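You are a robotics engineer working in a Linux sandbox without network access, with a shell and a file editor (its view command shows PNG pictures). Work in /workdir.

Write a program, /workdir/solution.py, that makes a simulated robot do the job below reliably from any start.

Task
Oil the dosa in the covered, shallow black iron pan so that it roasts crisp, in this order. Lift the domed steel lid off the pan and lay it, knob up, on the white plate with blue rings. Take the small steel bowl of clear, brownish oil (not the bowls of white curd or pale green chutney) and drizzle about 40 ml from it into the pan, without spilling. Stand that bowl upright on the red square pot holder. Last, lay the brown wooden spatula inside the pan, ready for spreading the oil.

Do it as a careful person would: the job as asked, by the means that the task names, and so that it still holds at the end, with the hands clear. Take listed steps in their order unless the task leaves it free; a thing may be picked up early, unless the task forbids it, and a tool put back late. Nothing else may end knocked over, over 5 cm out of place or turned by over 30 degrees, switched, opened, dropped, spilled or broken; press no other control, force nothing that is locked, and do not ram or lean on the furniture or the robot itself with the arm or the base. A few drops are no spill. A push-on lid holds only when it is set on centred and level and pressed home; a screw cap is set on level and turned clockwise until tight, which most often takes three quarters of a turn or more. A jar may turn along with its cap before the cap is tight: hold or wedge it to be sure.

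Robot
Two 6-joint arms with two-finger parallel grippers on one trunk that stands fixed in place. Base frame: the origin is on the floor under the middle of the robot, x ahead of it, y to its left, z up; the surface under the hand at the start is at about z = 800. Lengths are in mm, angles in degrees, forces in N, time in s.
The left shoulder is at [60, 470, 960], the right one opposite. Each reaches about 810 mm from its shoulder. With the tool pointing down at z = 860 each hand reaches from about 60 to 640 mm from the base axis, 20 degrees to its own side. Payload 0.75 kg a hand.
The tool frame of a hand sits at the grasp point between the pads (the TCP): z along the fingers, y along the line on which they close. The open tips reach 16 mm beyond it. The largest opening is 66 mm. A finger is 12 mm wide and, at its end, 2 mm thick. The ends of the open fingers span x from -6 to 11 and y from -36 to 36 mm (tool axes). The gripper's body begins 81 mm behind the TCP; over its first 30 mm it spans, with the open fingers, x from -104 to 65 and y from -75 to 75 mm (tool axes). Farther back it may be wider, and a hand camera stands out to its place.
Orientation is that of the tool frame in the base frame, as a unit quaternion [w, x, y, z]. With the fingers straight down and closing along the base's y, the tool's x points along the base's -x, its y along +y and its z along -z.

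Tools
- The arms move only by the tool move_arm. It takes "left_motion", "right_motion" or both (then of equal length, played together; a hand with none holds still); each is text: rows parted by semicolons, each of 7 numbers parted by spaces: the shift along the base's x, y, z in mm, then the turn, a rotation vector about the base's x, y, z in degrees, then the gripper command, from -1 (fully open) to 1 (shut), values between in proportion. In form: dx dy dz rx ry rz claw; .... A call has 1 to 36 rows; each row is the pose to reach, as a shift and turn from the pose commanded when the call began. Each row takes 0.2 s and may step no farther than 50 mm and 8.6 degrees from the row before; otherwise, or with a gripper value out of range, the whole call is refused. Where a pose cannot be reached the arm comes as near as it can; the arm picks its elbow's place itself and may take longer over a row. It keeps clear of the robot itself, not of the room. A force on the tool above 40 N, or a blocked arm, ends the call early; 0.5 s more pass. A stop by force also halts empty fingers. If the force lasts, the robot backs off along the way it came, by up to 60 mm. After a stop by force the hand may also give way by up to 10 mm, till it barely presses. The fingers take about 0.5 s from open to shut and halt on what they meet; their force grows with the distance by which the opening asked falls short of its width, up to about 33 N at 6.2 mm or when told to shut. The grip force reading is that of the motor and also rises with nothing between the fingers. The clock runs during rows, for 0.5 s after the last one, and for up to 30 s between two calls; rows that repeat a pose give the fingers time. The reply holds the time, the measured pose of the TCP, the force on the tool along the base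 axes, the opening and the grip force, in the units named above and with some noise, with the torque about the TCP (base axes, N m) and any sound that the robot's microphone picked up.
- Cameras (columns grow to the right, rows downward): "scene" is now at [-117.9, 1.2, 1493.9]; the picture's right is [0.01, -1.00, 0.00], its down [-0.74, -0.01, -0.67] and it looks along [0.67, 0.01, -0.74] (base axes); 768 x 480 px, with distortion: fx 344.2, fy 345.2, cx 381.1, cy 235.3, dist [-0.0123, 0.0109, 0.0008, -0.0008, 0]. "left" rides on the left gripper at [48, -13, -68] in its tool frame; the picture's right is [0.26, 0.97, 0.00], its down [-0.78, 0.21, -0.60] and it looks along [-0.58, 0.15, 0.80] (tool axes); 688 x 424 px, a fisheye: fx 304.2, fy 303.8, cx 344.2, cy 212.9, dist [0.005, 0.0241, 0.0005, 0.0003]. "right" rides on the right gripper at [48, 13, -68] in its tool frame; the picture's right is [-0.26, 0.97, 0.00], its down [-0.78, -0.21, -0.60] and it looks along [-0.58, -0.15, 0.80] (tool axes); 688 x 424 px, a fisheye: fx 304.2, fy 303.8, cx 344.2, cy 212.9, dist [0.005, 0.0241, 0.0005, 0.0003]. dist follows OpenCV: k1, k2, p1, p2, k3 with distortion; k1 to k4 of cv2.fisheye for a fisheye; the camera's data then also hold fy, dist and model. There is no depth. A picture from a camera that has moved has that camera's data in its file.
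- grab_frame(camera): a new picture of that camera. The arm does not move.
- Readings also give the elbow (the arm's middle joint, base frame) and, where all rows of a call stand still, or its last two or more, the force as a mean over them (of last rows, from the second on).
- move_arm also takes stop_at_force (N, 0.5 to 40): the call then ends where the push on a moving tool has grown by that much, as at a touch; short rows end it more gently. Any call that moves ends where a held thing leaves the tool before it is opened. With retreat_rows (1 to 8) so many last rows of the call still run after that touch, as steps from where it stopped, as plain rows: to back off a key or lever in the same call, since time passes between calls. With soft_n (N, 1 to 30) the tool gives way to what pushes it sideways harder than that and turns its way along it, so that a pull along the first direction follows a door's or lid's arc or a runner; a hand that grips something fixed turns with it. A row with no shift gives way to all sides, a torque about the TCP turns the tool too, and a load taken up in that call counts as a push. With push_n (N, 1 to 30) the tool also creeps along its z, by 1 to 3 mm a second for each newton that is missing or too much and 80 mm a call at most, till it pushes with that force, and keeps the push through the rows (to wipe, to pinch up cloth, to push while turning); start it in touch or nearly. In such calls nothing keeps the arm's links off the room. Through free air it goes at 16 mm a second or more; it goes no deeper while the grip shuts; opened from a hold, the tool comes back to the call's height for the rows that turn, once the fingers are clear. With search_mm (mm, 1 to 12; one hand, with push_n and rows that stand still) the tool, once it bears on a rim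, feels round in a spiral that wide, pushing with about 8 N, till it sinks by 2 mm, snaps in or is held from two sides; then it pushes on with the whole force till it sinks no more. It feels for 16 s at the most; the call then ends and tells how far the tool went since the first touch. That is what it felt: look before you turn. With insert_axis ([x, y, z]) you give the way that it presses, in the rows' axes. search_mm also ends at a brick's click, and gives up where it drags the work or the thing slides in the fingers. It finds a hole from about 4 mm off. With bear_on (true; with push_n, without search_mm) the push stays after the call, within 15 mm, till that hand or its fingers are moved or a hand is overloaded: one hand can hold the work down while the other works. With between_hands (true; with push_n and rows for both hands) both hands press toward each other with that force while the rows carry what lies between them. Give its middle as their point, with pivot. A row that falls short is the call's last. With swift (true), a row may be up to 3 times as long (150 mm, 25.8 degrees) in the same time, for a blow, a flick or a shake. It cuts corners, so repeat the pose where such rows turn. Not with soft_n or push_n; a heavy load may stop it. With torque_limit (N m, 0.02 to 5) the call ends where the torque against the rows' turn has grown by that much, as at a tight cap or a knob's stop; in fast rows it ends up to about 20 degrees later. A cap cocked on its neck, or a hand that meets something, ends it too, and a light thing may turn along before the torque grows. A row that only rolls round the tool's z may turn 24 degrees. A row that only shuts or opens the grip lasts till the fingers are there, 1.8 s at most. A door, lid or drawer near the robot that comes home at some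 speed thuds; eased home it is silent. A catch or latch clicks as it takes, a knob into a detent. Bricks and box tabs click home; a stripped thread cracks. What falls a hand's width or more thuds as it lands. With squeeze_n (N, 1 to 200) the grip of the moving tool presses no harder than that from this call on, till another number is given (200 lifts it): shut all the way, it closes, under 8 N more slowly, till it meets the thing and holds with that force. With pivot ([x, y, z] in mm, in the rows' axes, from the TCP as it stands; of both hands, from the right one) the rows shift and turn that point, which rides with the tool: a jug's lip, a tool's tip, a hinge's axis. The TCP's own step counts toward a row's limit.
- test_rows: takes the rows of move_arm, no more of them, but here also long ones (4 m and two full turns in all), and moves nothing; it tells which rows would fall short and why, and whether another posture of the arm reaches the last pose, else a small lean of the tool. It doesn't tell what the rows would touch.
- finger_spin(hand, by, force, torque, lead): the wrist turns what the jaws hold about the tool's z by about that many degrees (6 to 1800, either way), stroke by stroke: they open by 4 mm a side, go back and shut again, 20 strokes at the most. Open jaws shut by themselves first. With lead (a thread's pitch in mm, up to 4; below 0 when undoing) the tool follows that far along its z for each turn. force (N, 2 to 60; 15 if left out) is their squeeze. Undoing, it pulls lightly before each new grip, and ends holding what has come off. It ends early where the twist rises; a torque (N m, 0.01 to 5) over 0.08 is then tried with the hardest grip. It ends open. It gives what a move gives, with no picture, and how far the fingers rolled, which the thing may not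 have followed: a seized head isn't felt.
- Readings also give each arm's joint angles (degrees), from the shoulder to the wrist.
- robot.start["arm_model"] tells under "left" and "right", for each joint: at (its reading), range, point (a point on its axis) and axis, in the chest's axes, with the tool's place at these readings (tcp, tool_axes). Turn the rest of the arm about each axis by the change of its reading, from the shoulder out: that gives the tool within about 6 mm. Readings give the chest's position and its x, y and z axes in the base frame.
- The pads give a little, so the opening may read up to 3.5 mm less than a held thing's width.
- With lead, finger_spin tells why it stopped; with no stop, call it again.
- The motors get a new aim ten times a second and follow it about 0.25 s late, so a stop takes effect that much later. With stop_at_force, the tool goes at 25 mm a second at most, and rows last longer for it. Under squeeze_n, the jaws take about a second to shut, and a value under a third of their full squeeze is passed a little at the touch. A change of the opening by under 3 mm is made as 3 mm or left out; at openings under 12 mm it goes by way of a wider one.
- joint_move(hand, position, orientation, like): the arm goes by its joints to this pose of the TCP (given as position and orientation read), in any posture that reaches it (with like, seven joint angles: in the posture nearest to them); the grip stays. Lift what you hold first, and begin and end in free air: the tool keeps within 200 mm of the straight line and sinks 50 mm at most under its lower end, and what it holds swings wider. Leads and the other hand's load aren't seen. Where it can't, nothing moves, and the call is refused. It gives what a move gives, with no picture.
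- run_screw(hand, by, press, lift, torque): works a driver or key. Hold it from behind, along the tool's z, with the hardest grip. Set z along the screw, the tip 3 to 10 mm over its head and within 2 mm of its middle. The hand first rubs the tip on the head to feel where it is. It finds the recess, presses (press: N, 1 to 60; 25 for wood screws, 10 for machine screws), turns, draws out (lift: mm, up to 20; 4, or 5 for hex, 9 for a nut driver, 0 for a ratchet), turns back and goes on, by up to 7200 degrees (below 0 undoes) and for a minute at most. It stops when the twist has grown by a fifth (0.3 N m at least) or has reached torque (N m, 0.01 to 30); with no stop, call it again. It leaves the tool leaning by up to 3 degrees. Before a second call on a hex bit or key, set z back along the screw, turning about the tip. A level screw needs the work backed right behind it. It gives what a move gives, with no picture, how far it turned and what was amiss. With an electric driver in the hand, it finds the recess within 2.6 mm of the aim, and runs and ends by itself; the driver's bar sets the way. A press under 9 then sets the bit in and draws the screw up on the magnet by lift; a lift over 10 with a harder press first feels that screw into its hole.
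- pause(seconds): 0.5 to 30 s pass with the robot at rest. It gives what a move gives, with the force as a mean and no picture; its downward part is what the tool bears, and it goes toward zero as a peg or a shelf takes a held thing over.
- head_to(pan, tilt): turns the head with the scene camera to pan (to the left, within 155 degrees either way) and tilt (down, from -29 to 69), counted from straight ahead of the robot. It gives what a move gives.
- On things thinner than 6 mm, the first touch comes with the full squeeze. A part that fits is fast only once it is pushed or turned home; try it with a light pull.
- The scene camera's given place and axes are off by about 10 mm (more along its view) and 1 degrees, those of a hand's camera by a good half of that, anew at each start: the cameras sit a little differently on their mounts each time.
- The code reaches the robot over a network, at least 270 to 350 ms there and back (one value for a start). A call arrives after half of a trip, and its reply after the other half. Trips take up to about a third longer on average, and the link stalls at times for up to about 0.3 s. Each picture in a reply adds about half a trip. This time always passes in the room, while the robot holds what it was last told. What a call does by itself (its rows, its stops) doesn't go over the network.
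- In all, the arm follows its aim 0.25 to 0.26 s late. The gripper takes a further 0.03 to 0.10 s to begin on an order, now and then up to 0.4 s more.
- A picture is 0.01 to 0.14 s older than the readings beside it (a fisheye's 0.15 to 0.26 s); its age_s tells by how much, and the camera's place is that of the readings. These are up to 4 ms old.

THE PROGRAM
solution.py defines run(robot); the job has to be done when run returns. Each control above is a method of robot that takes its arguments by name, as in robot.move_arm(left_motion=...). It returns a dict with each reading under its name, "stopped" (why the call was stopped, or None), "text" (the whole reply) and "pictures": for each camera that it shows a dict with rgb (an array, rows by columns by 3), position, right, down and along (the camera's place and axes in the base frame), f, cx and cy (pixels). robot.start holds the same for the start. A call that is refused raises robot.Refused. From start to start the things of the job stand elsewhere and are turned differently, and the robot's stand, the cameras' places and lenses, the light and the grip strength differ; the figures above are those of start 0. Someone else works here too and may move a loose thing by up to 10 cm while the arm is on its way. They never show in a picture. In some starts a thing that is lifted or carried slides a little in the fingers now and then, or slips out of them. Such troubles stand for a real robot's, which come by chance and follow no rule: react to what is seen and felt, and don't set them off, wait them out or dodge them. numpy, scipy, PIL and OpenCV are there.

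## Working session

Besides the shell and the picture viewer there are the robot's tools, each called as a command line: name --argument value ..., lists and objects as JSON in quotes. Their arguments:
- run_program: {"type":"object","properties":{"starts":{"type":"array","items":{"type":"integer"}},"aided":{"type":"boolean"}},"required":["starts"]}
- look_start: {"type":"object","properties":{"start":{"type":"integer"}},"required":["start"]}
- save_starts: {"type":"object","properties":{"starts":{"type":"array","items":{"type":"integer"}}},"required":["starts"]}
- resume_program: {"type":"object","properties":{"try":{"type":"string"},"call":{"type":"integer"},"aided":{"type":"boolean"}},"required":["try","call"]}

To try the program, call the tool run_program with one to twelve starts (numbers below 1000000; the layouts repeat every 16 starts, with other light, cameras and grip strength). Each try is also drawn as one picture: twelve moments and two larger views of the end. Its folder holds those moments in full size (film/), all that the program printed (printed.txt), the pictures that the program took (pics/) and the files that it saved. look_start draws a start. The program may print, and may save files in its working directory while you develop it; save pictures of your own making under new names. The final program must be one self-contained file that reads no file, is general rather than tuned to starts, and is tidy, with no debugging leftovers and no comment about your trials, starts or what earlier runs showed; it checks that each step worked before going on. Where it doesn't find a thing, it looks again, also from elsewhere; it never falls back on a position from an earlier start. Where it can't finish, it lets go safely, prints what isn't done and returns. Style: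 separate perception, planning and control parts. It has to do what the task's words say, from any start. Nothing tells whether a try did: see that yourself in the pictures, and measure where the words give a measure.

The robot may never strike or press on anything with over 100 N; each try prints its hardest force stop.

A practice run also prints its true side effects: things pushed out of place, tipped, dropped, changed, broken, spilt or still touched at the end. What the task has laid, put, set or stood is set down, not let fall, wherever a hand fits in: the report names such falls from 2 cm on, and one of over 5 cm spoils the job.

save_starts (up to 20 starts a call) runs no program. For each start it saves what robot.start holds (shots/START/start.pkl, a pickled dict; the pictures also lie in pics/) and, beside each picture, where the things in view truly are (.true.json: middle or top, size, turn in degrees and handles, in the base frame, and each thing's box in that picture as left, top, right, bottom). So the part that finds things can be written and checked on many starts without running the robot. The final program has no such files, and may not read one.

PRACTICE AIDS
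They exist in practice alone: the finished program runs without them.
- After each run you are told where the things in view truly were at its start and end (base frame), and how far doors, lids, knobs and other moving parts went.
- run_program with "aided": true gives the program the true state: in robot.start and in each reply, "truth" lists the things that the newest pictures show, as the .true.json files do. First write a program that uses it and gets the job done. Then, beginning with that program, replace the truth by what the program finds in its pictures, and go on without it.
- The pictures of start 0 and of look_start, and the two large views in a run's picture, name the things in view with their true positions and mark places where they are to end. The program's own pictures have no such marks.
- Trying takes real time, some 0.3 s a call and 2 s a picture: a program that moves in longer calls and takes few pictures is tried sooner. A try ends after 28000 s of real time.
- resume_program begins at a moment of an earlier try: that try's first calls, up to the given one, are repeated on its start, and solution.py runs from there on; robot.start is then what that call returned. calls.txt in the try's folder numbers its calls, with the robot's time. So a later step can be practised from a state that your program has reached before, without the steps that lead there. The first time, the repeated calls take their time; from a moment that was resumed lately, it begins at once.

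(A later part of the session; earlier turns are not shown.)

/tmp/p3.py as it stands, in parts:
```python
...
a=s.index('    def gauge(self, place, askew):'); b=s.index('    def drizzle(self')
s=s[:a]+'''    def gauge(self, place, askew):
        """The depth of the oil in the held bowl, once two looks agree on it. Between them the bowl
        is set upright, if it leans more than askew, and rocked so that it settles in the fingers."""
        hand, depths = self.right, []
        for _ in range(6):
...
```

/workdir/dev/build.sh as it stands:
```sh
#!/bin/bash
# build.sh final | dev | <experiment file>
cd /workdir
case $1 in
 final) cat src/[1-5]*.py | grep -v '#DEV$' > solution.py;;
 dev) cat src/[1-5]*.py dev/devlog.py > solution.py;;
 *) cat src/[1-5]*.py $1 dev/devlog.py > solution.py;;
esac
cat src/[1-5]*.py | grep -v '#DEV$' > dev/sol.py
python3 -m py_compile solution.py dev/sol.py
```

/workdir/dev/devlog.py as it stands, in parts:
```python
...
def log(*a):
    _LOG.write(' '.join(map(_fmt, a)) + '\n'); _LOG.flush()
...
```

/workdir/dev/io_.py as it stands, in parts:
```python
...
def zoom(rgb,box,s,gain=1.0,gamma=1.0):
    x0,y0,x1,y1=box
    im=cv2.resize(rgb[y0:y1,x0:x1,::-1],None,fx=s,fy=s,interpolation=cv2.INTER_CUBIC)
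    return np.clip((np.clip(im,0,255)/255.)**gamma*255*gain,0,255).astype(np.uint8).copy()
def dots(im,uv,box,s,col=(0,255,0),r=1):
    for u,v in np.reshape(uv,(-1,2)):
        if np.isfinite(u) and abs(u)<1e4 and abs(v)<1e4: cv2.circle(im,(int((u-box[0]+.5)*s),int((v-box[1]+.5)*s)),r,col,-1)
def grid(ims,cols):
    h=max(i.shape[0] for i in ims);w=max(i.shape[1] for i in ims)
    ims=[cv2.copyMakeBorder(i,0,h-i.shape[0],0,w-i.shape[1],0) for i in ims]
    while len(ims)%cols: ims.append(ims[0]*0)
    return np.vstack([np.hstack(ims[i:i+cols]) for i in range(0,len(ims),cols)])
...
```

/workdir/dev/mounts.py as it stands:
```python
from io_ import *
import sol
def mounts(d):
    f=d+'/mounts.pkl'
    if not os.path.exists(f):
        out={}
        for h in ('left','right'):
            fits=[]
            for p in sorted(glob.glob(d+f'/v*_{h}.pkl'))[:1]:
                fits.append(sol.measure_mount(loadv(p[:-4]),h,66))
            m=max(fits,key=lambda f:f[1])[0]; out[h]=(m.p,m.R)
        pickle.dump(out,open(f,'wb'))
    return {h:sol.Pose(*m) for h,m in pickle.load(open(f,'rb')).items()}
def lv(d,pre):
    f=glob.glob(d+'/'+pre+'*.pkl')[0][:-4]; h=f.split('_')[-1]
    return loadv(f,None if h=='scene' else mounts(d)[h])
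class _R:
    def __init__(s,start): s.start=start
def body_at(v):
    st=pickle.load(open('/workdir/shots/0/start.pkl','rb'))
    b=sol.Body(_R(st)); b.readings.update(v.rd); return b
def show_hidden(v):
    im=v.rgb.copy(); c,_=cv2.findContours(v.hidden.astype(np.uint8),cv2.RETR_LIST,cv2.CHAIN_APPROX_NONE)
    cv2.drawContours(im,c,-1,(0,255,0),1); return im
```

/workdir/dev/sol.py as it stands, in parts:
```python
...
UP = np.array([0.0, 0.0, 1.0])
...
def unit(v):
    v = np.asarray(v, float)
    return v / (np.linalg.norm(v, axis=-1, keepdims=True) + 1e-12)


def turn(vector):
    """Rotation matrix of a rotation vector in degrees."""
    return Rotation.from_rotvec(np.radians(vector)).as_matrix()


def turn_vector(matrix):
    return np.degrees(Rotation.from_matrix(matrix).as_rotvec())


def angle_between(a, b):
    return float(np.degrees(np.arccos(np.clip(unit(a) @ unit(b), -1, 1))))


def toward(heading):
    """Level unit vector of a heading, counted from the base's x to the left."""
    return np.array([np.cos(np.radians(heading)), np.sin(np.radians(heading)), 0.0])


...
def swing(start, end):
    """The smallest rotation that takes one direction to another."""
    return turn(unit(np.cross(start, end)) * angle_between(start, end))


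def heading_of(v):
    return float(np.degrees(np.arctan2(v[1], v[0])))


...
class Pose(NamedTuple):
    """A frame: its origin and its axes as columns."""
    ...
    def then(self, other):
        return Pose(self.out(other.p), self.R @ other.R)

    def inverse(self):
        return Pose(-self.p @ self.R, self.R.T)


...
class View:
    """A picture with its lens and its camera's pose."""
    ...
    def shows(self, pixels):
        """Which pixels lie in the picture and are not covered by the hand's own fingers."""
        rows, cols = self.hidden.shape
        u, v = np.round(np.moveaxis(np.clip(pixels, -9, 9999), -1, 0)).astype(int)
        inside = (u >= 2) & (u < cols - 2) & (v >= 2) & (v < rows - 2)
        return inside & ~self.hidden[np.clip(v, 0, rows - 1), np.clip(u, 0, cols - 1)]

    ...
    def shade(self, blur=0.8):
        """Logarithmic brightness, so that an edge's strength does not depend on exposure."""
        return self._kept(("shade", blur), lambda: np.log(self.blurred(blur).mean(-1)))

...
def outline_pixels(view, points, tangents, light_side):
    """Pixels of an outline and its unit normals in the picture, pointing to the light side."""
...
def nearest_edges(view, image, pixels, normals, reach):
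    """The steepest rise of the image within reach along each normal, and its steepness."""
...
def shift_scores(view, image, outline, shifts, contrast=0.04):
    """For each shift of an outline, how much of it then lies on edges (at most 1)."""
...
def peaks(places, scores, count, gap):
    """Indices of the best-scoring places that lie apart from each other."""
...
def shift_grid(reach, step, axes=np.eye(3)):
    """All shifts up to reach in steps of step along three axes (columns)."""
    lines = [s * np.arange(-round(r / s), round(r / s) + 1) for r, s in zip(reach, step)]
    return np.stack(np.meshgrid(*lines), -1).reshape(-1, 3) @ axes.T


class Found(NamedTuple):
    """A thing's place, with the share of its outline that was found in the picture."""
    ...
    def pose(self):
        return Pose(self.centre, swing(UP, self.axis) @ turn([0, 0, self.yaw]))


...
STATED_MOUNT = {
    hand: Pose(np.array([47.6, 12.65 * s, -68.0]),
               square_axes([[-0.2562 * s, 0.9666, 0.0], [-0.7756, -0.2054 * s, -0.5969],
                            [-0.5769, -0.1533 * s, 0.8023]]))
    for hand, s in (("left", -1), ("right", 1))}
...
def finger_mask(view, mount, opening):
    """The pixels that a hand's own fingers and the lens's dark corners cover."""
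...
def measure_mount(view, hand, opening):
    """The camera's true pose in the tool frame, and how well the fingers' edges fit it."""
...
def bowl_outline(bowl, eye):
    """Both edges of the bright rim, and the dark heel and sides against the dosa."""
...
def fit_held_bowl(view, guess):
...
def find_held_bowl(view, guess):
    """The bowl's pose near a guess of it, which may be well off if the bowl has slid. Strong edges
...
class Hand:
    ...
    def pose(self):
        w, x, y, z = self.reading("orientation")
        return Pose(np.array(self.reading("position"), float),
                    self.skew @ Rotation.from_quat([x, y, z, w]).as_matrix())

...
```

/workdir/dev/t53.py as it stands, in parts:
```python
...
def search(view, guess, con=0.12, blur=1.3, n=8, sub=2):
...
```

View /tmp/m1.png

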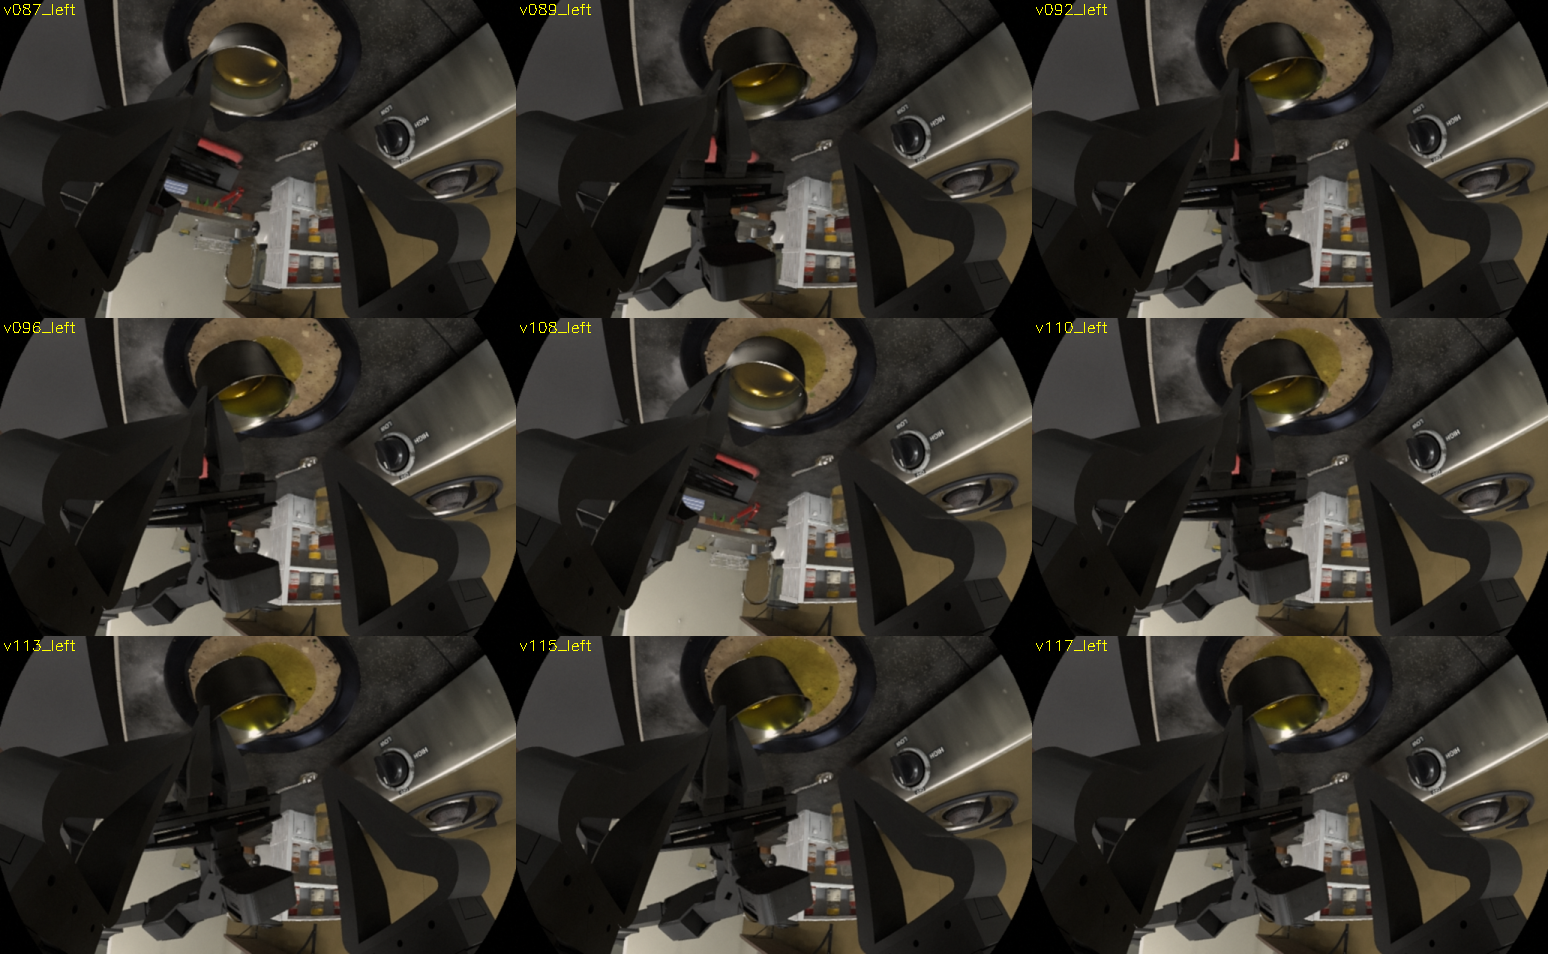

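```bash
cd /workdir && dev/build.sh dev >/dev/null; cp dev/final_a.py solution.py; cat > dev/t92.py <<'E'
from mounts import *
import re,time,sys
from sol import *
import ast
for d in sorted(glob.glob('runs/033_*')):
    print(d)
    L=open(d+'/log.txt').read().split('\n')
    for i,l in enumerate(L):
        if not l.startswith('TIP'): continue
        tag=l.split()[1]; p,ax,sk=[np.array(ast.literal_eval(x)) for x in re.findall(r'\[.*?\]',l)]
        n=int(re.search(r'#(\d+) pic left',[x for x in L[i:i+4] if 'pic left' in x][0]).group(1))
        v=lv(d,'v%03d'%n); m=mounts(d)['left']
        v.pose=Pose(v.tool.p,turn(sk)@v.tool.R).then(m)
        g=Found(p,unit(ax),0.0)
        if tag=='up':
            f=find_held_bowl(v,g); dp=f.centre-p; dR=swing(g.axis,f.axis)
            print(n,tag,'sup %.2f'%f.support,dp,turn_vector(dR)); continue
        g2=g._replace(centre=p+dp,axis=dR@g.axis)
        t=time.process_time(); f=fit_held_bowl(v,g2); t1=time.process_time()-t
        t=time.process_time(); h=find_held_bowl(v,g2); t2=time.process_time()-t
        print(n,tag,'tilt %.1f'%angle_between(ax,UP),v.truth.get('steel oil bowl',{}).get('tilt'),'| local sup %.2f'%f.support,f.centre-g2.centre,turn_vector(swing(g2.axis,f.axis)),'%.2fs'%t1,'| wide sup %.2f'%h.support,h.centre-g2.centre,turn_vector(swing(g2.axis,h.axis)),'%.2fs'%t2)
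E
PYTHONPATH=dev:$PYTHONPATH OMP_NUM_THREADS=1 python3 dev/t92.py
```

```text
runs/033_start2001
95 up sup 0.65 [-7.9  5.9 -2.6] [ 1.1  0.5 -0. ]
97 near tilt 24.0 24 | local sup 0.77 [-3.  -2.6 -2.6] [-0.1 -1.1 -0. ] 0.10s | wide sup 0.77 [-3.  -2.6 -2.6] [-0.1 -1.1 -0. ] 5.27s
100 full tilt 29.3 29 | local sup 0.71 [-4.1 -2.6 -2.1] [-0.  -0.6 -0. ] 0.10s | wide sup 0.71 [-4.1 -2.6 -2.1] [-0.  -0.6 -0. ] 5.15s
102 full tilt 29.2 29 | local sup 0.71 [-4.1 -2.5 -2.1] [-0.1 -0.6  0. ] 0.11s | wide sup 0.71 [-4.1 -2.5 -2.2] [-0.1 -0.6  0. ] 5.16s
104 full tilt 29.2 29 | local sup 0.70 [-4.2 -2.3 -2.3] [-0.  -0.8 -0.1] 0.11s | wide sup 0.70 [-4.2 -2.3 -2.2] [ 0.  -0.8 -0.1] 5.43s
116 up sup 0.66 [-7.6  6.8 -1.2] [ 1.5  0.9 -0. ]
118 near tilt 28.3 28 | local sup 0.75 [-4.2 -3.7 -3.8] [-0.4 -1.2  0.1] 0.11s | wide sup 0.75 [-4.1 -3.6 -3.7] [-0.3 -1.2  0.1] 5.26s
121 full tilt 34.2 34 | local sup 0.68 [-4.9 -4.1 -5. ] [-0.1 -0.9 -0. ] 0.12s | wide sup 0.68 [-4.9 -4.3 -5.3] [-0.  -1.  -0.1] 5.31s
123 full tilt 34.2 34 | local sup 0.69 [-5.  -3.8 -4.7] [-0.1 -1.  -0. ] 0.12s | wide sup 0.68 [-5.  -3.7 -4.6] [-0.1 -1.1 -0. ] 5.43s
125 full tilt 34.1 34 | local sup 0.72 [-4.8 -4.1 -5.2] [-0.2 -1.   0. ] 0.12s | wide sup 0.72 [-4.8 -4.3 -5.5] [-0.1 -1.  -0. ] 5.36s
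runs/033_start2005
84 up sup 0.74 [-5.2  3.8  3.5] [-0.4  0.7 -0. ]
86 near tilt 24.5 24 | local sup 0.72 [ 1.7 -0.8 -0.2] [-1.3 -1.3  0.6] 0.10s | wide sup 0.72 [ 1.7 -0.8 -0.2] [-1.3 -1.3  0.6] 5.63s
89 full tilt 30.4 29 | local sup 0.69 [ 2.1 -0.9  0. ] [-1.6 -1.3  0.9] 0.11s | wide sup 0.69 [ 2.2 -0.8  0.1] [-1.6 -1.3  0.9] 5.64s
91 full tilt 30.4 29 | local sup 0.64 [ 2.3 -0.6  0.2] [-1.5 -1.4  0.9] 0.11s | wide sup 0.69 [ 2.5 -0.   0.6] [-1.3 -1.8  0.8] 5.56s
93 full tilt 30.4 29 | local sup 0.64 [ 1.9 -0.6  0.4] [-1.5 -1.3  0.9] 0.10s | wide sup 0.64 [ 1.9 -0.3  0.6] [-1.5 -1.3  0.9] 5.39s
105 up sup 0.77 [-5.9  4.1  1.4] [-0.1  0.1 -0. ]
107 near tilt 28.6 28 | local sup 0.72 [ 2.4 -1.2  2.4] [-1.6 -0.7  0.8] 0.11s | wide sup 0.75 [ 2.8 -0.1  3.1] [-1.2 -1.4  0.6] 5.62s
110 full tilt 34.3 33 | local sup 0.66 [ 2.7 -0.9  2.5] [-1.7 -1.   1.1] 0.10s | wide sup 0.69 [ 2.9 -0.4  3. ] [-1.5 -1.2  1. ] 5.28s
112 full tilt 34.3 33 | local sup 0.65 [ 2.6 -1.2  2.3] [-1.7 -1.   1.1] 0.11s | wide sup 0.64 [ 2.6 -1.1  2.4] [-1.7 -1.   1.1] 5.39s
114 full tilt 34.3 33 | local sup 0.65 [ 2.6 -1.3  2.2] [-1.7 -0.9  1.1] 0.11s | wide sup 0.65 [3.1 0.3 3.2] [-1.2 -1.9  0.8] 5.18s
runs/033_start2009
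87 up sup 0.76 [-3.3  1.9 -0.6] [-0.3  1.2 -0. ]
89 near tilt 24.5 24 | local sup 0.78 [-0.3 -0.2 -0.2] [ 0.6 -1.2 -0.3] 0.10s | wide sup 0.76 [-0.3  0.1 -0.1] [ 0.5 -1.  -0.3] 5.29s
92 full tilt 29.8 29 | local sup 0.71 [0.  0.1 0.3] [ 0.8 -1.  -0.5] 0.10s | wide sup 0.68 [0.1 0.2 0.4] [ 0.8 -1.  -0.5] 5.42s
94 full tilt 29.7 29 | local sup 0.73 [ 0.  -0.   0.1] [ 0.8 -1.1 -0.5] 0.10s | wide sup 0.73 [0.  0.  0.2] [ 0.8 -1.1 -0.5] 5.24s
96 full tilt 29.7 29 | local sup 0.73 [0.  0.  0.2] [ 0.8 -1.1 -0.5] 0.10s | wide sup 0.73 [0.  0.1 0.3] [ 0.8 -1.1 -0.5] 5.14s
108 up sup 0.76 [-4.1  1.4 -5.1] [ 3.5 -0.   0. ]
110 near tilt 28.4 28 | local sup 0.73 [0.5 0.5 4. ] [ 1.1 -0.9 -0.7] 0.11s | wide sup 0.64 [0.7 4.4 9.7] [-0.1 -1.8 -0.1] 5.27s
113 full tilt 34.1 33 | local sup 0.68 [0.7 0.5 4.1] [ 1.2 -0.9 -0.9] 0.11s | wide sup 0.59 [ 1.   5.9 12.2] [-0.7 -2.3  0.2] 5.53s
115 full tilt 34.1 33 | local sup 0.69 [0.6 0.5 4. ] [ 1.4 -0.9 -1.1] 0.12s | wide sup 0.63 [1.3 1.4 4.3] [ 1.6 -1.8 -1.3] 5.43s
117 full tilt 34.1 33 | local sup 0.68 [0.6 0.6 4.2] [ 1.4 -0.9 -1. ] 0.11s | wide sup 0.66 [1.1 1.1 4.2] [ 1.5 -1.5 -1.2] 5.74s
```

```bash
cd /workdir && cat > dev/t93.py <<'E'
from mounts import *
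import re,time,sys,ast
from sol import *
ims=[]
for d,ns in (('runs/033_start2001',(95,116)),('runs/033_start2009',(87,108))):
    L=open(d+'/log.txt').read().split('\n')
    ups=[l for l in L if l.startswith('TIP up')]
    for l,n in zip(ups,ns):
        p,ax,sk=[np.array(ast.literal_eval(x)) for x in re.findall(r'\[.*?\]',l)]
        v=lv(d,'v%03d'%n); m=mounts(d)['left']
        v.pose=Pose(v.tool.p,turn(sk)@v.tool.R).then(m)
        f=find_held_bowl(v,Found(p,unit(ax),0.0))
        o=bowl_outline(f,v.pose.p); px,nm=outline_pixels(v,*o); e,s=nearest_edges(v,v.shade(),px,nm,1.5)
        mis=np.abs(np.sum((px-e)*nm,1)); w=np.clip(s/0.05-0.3,0,1)*(mis<1.2)
        c=px.mean(0).astype(int); box=(c[0]-90,max(c[1]-85,0),c[0]+90,c[1]+85)
        im=zoom(v.rgb,box,4,1.0,0.7)
        dots(im,px[w>0.6],box,4,(0,255,0),2); dots(im,px[w<=0.6],box,4,(0,0,255),2); dots(im,px[~v.shows(px)],box,4,(255,0,0),2)
        ims.append(im); print(d,n,f.support)
cv2.imwrite('/tmp/m2.png',grid(ims,2))
E
PYTHONPATH=dev:$PYTHONPATH OMP_NUM_THREADS=1 python3 dev/t93.py; grep -h "^gauge" runs/0{24,31,33}*/log.txt | sed -E 's/.*sup ([0-9.]+).*/\1/' | sort | uniq -c | awk '{printf "%s:%s ", $2,$1}'
```

```text
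runs/033_start2001 95 0.6460794383081897
runs/033_start2001 116 0.6617607905946928
runs/033_start2009 87 0.7593414306640625
runs/033_start2009 108 0.7604320657664332
0.64:1 0.65:1 0.66:2 0.67:2 0.70:1 0.73:6 0.74:5 0.75:4 0.76:6 0.77:3 0.78:4 0.79:7 0.80:5 0.81:7 0.82:4 0.83:2 0.84:2 0.85:1 0.86:1 0.87:2 0.88:6 0.89:2 0.90:3 0.91:1 
```

View /tmp/m2.png

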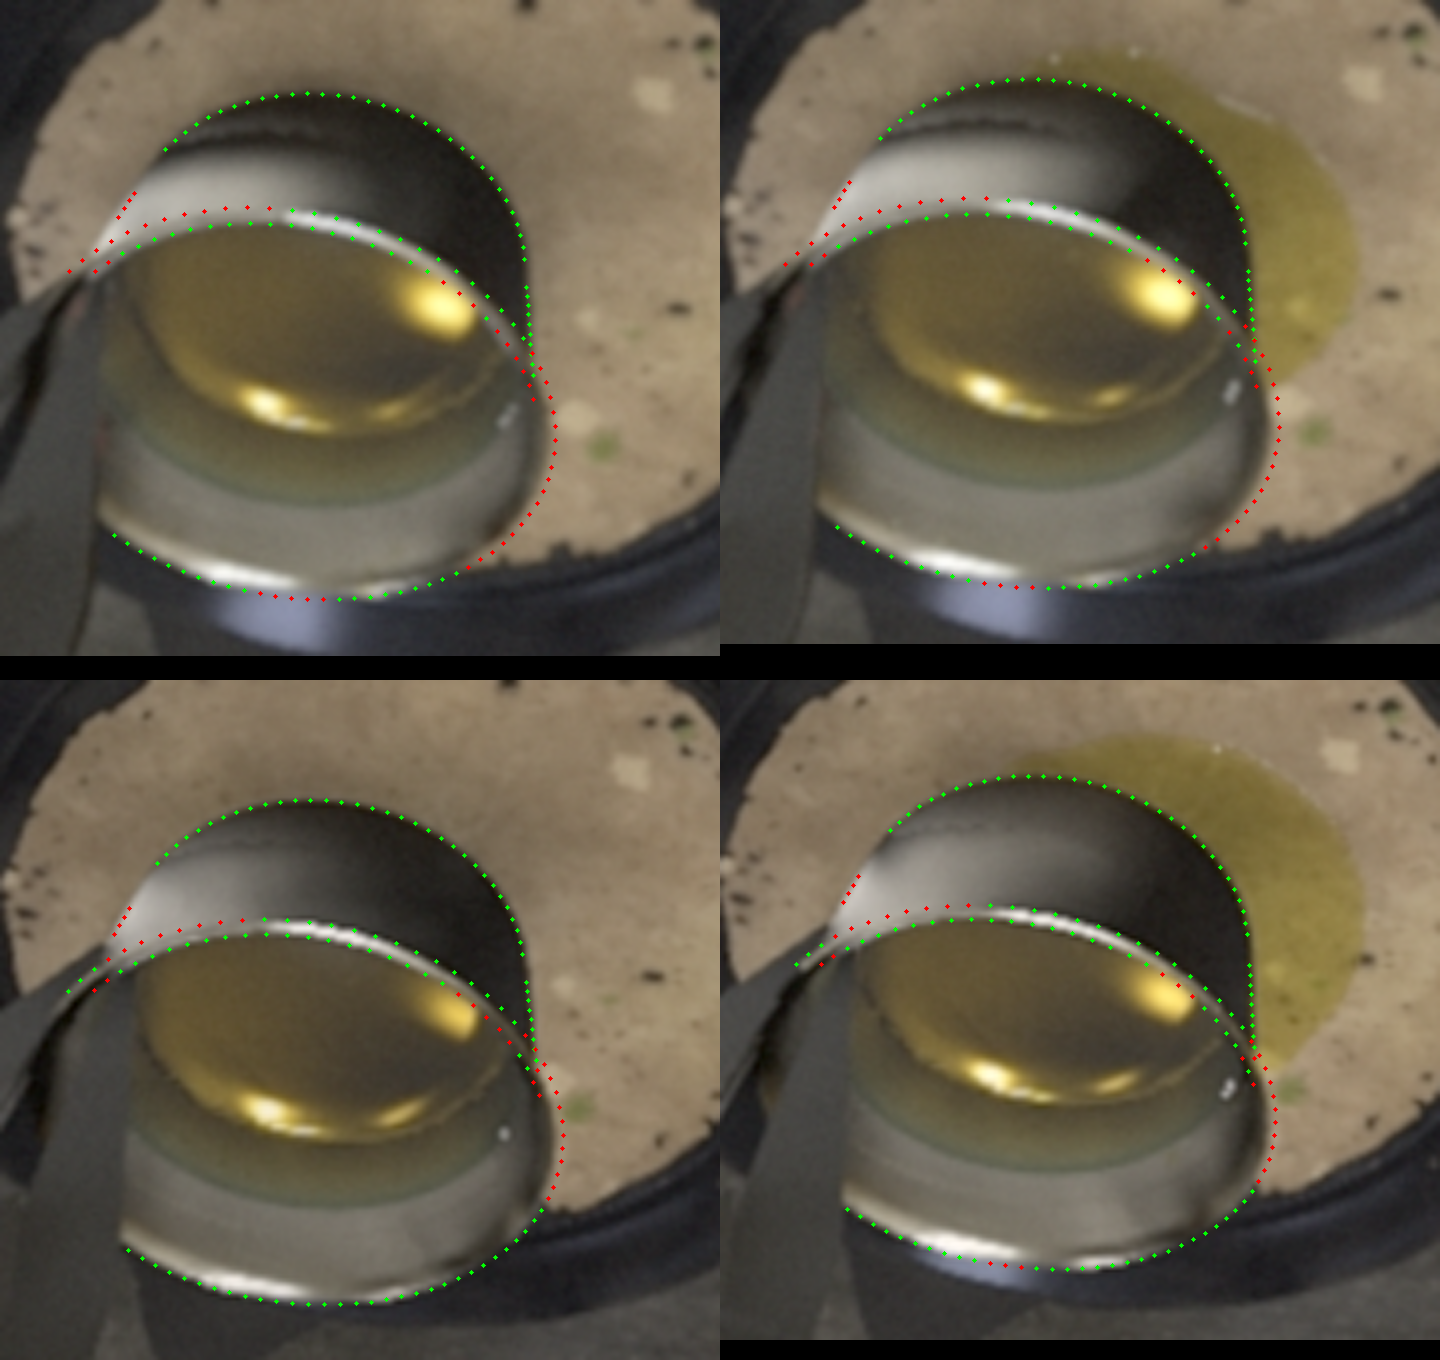

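```bash
cd /workdir && cat > dev/t94.py <<'E'
from mounts import *
import re,time,sys,ast
from sol import *
import sol
from multiprocessing import Pool
def cands(view,guess):
    sight = unit(guess.centre - view.pose.p); across = unit(np.cross(sight, UP))
    axes = np.stack([across, np.cross(sight, across), sight], 1)
    shifts = shift_grid([39, 39, 35], [1.5, 1.5, 5], axes); guesses = []
    for roll, pitch, _ in shift_grid([7, 15, 0], [7, 5, 1]):
        leaning = guess._replace(axis=turn(across * pitch + np.cross(UP, across) * roll) @ guess.axis)
        outline = [part[::3] for part in bowl_outline(leaning, view.pose.p)]
        scores = shift_scores(view, view.shade(1.3), outline, shifts, 0.12)
        guesses += [leaning._replace(centre=guess.centre + shifts[i], support=scores[i]) for i in peaks(shifts, scores, 2, 6.0)]
    guesses.sort(key=lambda f: -f.support)
    out=[]
    for g in guesses[:16]:
        f=fit_held_bowl(view,g); out.append((shift_scores(view, view.shade(), bowl_outline(f, view.pose.p), np.zeros((1, 3)), 0.2)[0],f))
    return sorted(out,key=lambda t:-t[0])
def job(a):
    d,n,c=a; v=lv(d,'v%03d'%n)
    r=cands(v,Found(c,UP,0.0)); s0,b=r[0]
    wrong=[(s,f) for s,f in r if np.linalg.norm(f.centre-b.centre)>6 or angle_between(f.axis,b.axis)>4]
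    far=cands(v,Found(c+[0,0,0]+80*unit(np.cross(c-v.pose.p,UP)),UP,0.0))[0]
    return '%s %d best %.2f/%.2f'%(d[5:],n,b.support,s0)+(' wrong %.2f/%.2f'%(wrong[0][1].support,wrong[0][0]) if wrong else '')+' absent %.2f/%.2f (%.0f off)'%(far[1].support,far[0],np.linalg.norm(far[1].centre-b.centre))
J=[]
for d in sorted(glob.glob('runs/024*')+glob.glob('runs/031*')+glob.glob('runs/033*')):
    L=open(d+'/log.txt').read().split('\n'); g=[i for i,l in enumerate(L) if l.startswith('gauge')]
    for i in g[-1:]:
        n=int(re.search(r'#(\d+) pic left',[x for x in L[i-4:i] if 'pic left' in x][-1]).group(1))
        c=np.array(L[i].split('[')[1].split(']')[0].split(),float); J.append((d,n,c))
with Pool(2) as p:
    for r in p.imap(job,J): print(r)
E
PYTHONPATH=dev:$PYTHONPATH OMP_NUM_THREADS=1 python3 dev/t94.py
```

```text
024_start48 154 best 0.79/0.66 wrong 0.64/0.46 absent 0.30/0.25 (68 off)
024_start51 98 best 0.90/0.75 wrong 0.68/0.50 absent 0.26/0.18 (122 off)
024_start55 101 best 0.82/0.62 wrong 0.58/0.40 absent 0.30/0.20 (67 off)
024_start56 104 best 0.80/0.60 wrong 0.54/0.42 absent 0.28/0.16 (93 off)
024_start58 96 best 0.88/0.67 wrong 0.72/0.41 absent 0.27/0.17 (116 off)
024_start59 162 best 0.82/0.64 wrong 0.60/0.41 absent 0.27/0.16 (99 off)
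031_start1004 111 best 0.75/0.60 wrong 0.64/0.42 absent 0.33/0.22 (101 off)
031_start1007 115 best 0.82/0.64 wrong 0.64/0.46 absent 0.28/0.19 (107 off)
031_start1008 178 best 0.78/0.62 wrong 0.62/0.46 absent 0.23/0.24 (68 off)
031_start1015 112 best 0.89/0.74 wrong 0.65/0.51 absent 0.33/0.19 (97 off)
031_start1017 118 best 0.73/0.50 wrong 0.43/0.36 absent 0.29/0.21 (87 off)
031_start1026 153 best 0.80/0.63 wrong 0.63/0.47 absent 0.34/0.25 (94 off)
033_start2001 135 best 0.65/0.42 wrong 0.48/0.40 absent 0.33/0.19 (88 off)
033_start2005 124 best 0.69/0.52 wrong 0.46/0.39 absent 0.19/0.17 (93 off)
033_start2009 127 best 0.76/0.56 wrong 0.40/0.37 absent 0.29/0.22 (94 off)
```

```bash
cd /workdir && cat dev/t91.py; ls -d runs/0{19,20,21,22,23,25,26,27,28,29,30}* | tr '\n' ' '; for d in runs/0{1,2,3}*; do [ -f $d/log.txt ] && n=$(grep -c '^gauge' $d/log.txt) && [ $n -gt 0 ] && echo -n "$d:$n "; done
```

```text
import sys, json, glob, numpy as np, cv2
from io_ import zoom, dots, grid
from sol import *
from multiprocessing import Pool
np.set_printoptions(precision=1,suppress=True,linewidth=200)
def pic(f):
    j=json.load(open(f[:-4]+'.json')); j['rgb']=cv2.imread(f)[...,::-1]; return View(j)
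def one(d):
    fs=sorted(glob.glob(d+'/pics/*_left.png')); mount,_=measure_mount(pic(fs[1]),'left',66); out=[]; ims=[]
    for f in fs[4:]:
        v=pic(f); read=v.pose.then(STATED_MOUNT['left'].inverse()); v.pose=read.then(mount); v.hidden=finger_mask(v,mount,66)
        if v.pose.p[2]<1000: continue
        hd=heading_of(np.cross(read.R[:,1],UP))+167
        b=find_held_bowl(v,Found(v.pose.p-160*toward(hd+15)-145*UP,UP,0.0)); o=find_oil(v,b)
        out.append('%s:%.1f(%.2f,t%.0f)'%(f.split('/')[-1][:3],o.depth,b.support,angle_between(o.up,b.axis)))
    return d[-4:]+' '+' '.join(out)
if __name__=='__main__':
    with Pool(2) as p:
        for o in p.imap(one,sorted(glob.glob('runs/'+sys.argv[1]+'*'))): print(o)
runs/019_start16 runs/019_start26 runs/020_start33 runs/020_start34 runs/020_start36 runs/020_start37 runs/020_start38 runs/020_start41 runs/021_start19 runs/021_start24 runs/021_start36 runs/022_start19 runs/023_start33 runs/023_start34 runs/025_start48 runs/026_start48 runs/027_start33 runs/027_start34 runs/027_start43 runs/028_start33 runs/028_start43 runs/014_start24:4 runs/015_start18:5 runs/015_start24:3 runs/016_start23:3 runs/016_start24:4 runs/017_start16:6 runs/017_start19:8 runs/017_start26:7 runs/018_start24:5 runs/019_start16:4 runs/019_start26:4 runs/020_start33:4 runs/020_start34:5 runs/020_start36:7 runs/020_start37:4 runs/020_start38:4 runs/020_start41:3 runs/024_start48:4 runs/024_start51:4 runs/024_start55:3 runs/024_start56:4 runs/024_start58:3 runs/024_start59:4 runs/031_start1004:6 runs/031_start1007:6 runs/031_start1008:6 runs/031_start1015:6 runs/031_start1017:7 runs/031_start1026:6 runs/033_start2001:7 runs/033_start2005:6 runs/033_start2009:6 ls: cannot access 'runs/029*': No such file or directory
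ls: cannot access 'runs/030*': No such file or directory
```

```bash
cd /workdir && cat > dev/t95.py <<'E'
from mounts import *
import re,time,sys,ast,json
from sol import *
from multiprocessing import Pool
def cands(view,guess):
    sight = unit(guess.centre - view.pose.p); across = unit(np.cross(sight, UP))
    axes = np.stack([across, np.cross(sight, across), sight], 1)
    shifts = shift_grid([39, 39, 35], [1.5, 1.5, 5], axes); guesses = []
    for roll, pitch, _ in shift_grid([7, 15, 0], [7, 5, 1]):
        leaning = guess._replace(axis=turn(across * pitch + np.cross(UP, across) * roll) @ guess.axis)
        outline = [part[::3] for part in bowl_outline(leaning, view.pose.p)]
        scores = shift_scores(view, view.shade(1.3), outline, shifts, 0.12)
        guesses += [leaning._replace(centre=guess.centre + shifts[i], support=scores[i]) for i in peaks(shifts, scores, 2, 6.0)]
    guesses.sort(key=lambda f: -f.support)
    out=[]
    for g in guesses[:12]:
        f=fit_held_bowl(view,g); out.append((float(shift_scores(view, view.shade(), bowl_outline(f, view.pose.p), np.zeros((1, 3)), 0.2)[0]),f.support,f.centre,f.axis))
    return out
def pic(f):
    j=json.load(open(f[:-4]+'.json')); j['rgb']=cv2.imread(f)[...,::-1]; return View(j)
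def load(a):
    if a[0]=='dev':
        v=lv(a[1],'v%03d'%a[2]); return v,a[3]
    v=pic(a[2]); mount=Pose(*a[3]); read=v.pose.then(STATED_MOUNT['left'].inverse()); v.pose=read.then(mount); v.hidden=finger_mask(v,mount,66)
    hd=heading_of(np.cross(read.R[:,1],UP))+167
    return v,v.pose.p-160*toward(hd+15)-145*UP
def job(a):
    v,c=load(a); return a,cands(v,Found(c,UP,0.0))
if __name__=='__main__':
    J=[]
    for d in sorted(glob.glob('runs/0[123]*')):
        if os.path.exists(d+'/log.txt') and d>'runs/017':
            L=open(d+'/log.txt').read().split('\n')
            for i in [i for i,l in enumerate(L) if l.startswith('gauge')]:
                n=int(re.search(r'#(\d+) pic left',[x for x in L[i-4:i] if 'pic left' in x][-1]).group(1))
                mounts(d); J.append(('dev',d,n,np.array(L[i].split('[')[1].split(']')[0].split(),float)))
        elif d.startswith('runs/032'):
            fs=sorted(glob.glob(d+'/pics/*_left.png')); m,_=measure_mount(pic(fs[1]),'left',66)
            for f in fs[4:]:
                v=pic(f); read=v.pose.then(STATED_MOUNT['left'].inverse())
                if read.then(m).p[2]>=1000 and read.p[1]<400: J.append(('fin',d,f,(m.p,m.R)))
    print(len(J),flush=True)
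    with Pool(2) as p: R=p.map(job,J,1)
    pickle.dump(R,open('/tmp/held.pkl','wb'))
E
PYTHONPATH=dev:$PYTHONPATH OMP_NUM_THREADS=1 python3 dev/t95.py
```

```text
208
Still running in the background as job /tmp/bash_jobs.1000/cc42c2bc0d67 (pid 10912).
```

```bash
cd /workdir && cat > dev/t96.py <<'E'
from mounts import *
from sol import *
R=pickle.load(open('/tmp/held.pkl','rb'))
def far(a,b): return np.linalg.norm(a[2]-b[2])>5 or angle_between(a[3],b[3])>3
M=[]
for a,c in R:
    name=a[1][5:]+' '+str(a[2])[-12:]
    ms=[]
    keys={'score':lambda t:t[0],'sup':lambda t:t[1],'sum':lambda t:t[0]+0.5*t[1],'sum1':lambda t:t[0]+t[1]}
    b=max(c,key=keys['sum1']); w=[t for t in c if far(t,b)]; r=[t for t in c if not far(t,b)]
    m=[max(map(k,r))-max(map(k,w),default=0) for k in keys.values()]
    rank=min(i for i,t in enumerate(c) if not far(t,b))
    M.append((m[0],name,b[0],b[1],m,rank))
M.sort(key=lambda t:t[0])
for t in M[:22]: print(t[1],'score %.2f sup %.2f'%t[2:4],'margins',' '.join('%.2f'%x for x in t[4]),'rank',t[5])
print('by sup');M.sort(key=lambda t:t[4][1])
for t in M[:8]: print(t[1],'score %.2f sup %.2f'%t[2:4],'margins',' '.join('%.2f'%x for x in t[4]),'rank',t[5])
print(np.bincount([t[5] for t in M])); print(np.round(np.quantile([t[3] for t in M],[0,.02,.05,.1,.5]),2).tolist())
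E
PYTHONPATH=dev:$PYTHONPATH OMP_NUM_THREADS=1 python3 dev/t96.py
```

```text
033_start2001 130 score 0.43 sup 0.67 margins 0.02 0.15 0.10 0.19 rank 1
033_start2001 135 score 0.42 sup 0.65 margins 0.02 0.13 0.11 0.19 rank 1
033_start2001 114 score 0.45 sup 0.66 margins 0.02 0.16 0.10 0.18 rank 0
033_start2001 88 score 0.47 sup 0.67 margins 0.03 0.14 0.11 0.19 rank 0
033_start2001 109 score 0.44 sup 0.68 margins 0.03 0.10 0.11 0.17 rank 0
033_start2001 93 score 0.47 sup 0.64 margins 0.05 0.06 0.14 0.21 rank 0
032_start2001 143_left.png score 0.47 sup 0.72 margins 0.06 0.13 0.13 0.19 rank 0
032_start2002 136_left.png score 0.53 sup 0.72 margins 0.08 0.10 0.16 0.23 rank 0
032_start2001 149_left.png score 0.45 sup 0.67 margins 0.08 0.08 0.16 0.20 rank 1
032_start2002 152_left.png score 0.50 sup 0.70 margins 0.09 0.09 0.15 0.20 rank 0
032_start2004 135_left.png score 0.50 sup 0.71 margins 0.10 0.18 0.20 0.30 rank 0
033_start2005 119 score 0.50 sup 0.74 margins 0.10 0.18 0.19 0.28 rank 0
032_start2009 138_left.png score 0.51 sup 0.76 margins 0.10 0.20 0.20 0.30 rank 0
020_start34 143 score 0.61 sup 0.80 margins 0.10 0.06 0.14 0.17 rank 1
020_start34 155 score 0.59 sup 0.79 margins 0.10 0.08 0.15 0.20 rank 0
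033_start2001 83 score 0.52 sup 0.69 margins 0.10 0.13 0.18 0.25 rank 0
032_start2000 190_left.png score 0.61 sup 0.77 margins 0.11 0.10 0.15 0.19 rank 0
020_start34 134 score 0.60 sup 0.80 margins 0.11 0.08 0.14 0.18 rank 0
020_start37 105 score 0.48 sup 0.72 margins 0.11 0.12 0.24 0.32 rank 0
032_start2005 132_left.png score 0.45 sup 0.69 margins 0.11 0.19 0.23 0.35 rank 0
032_start2001 133_left.png score 0.47 sup 0.63 margins 0.11 0.06 0.15 0.18 rank 0
032_start2002 142_left.png score 0.53 sup 0.74 margins 0.11 0.10 0.16 0.21 rank 0
by sup
033_start2001 93 score 0.47 sup 0.64 margins 0.05 0.06 0.14 0.21 rank 0
032_start2001 133_left.png score 0.47 sup 0.63 margins 0.11 0.06 0.15 0.18 rank 0
020_start34 143 score 0.61 sup 0.80 margins 0.10 0.06 0.14 0.17 rank 1
020_start34 134 score 0.60 sup 0.80 margins 0.11 0.08 0.14 0.18 rank 0
032_start2001 149_left.png score 0.45 sup 0.67 margins 0.08 0.08 0.16 0.20 rank 1
020_start34 155 score 0.59 sup 0.79 margins 0.10 0.08 0.15 0.20 rank 0
032_start2002 126_left.png score 0.56 sup 0.74 margins 0.14 0.09 0.18 0.23 rank 0
032_start2002 152_left.png score 0.50 sup 0.70 margins 0.09 0.09 0.15 0.20 rank 0
[203   5]
[0.63, 0.66, 0.68, 0.72, 0.8]
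```

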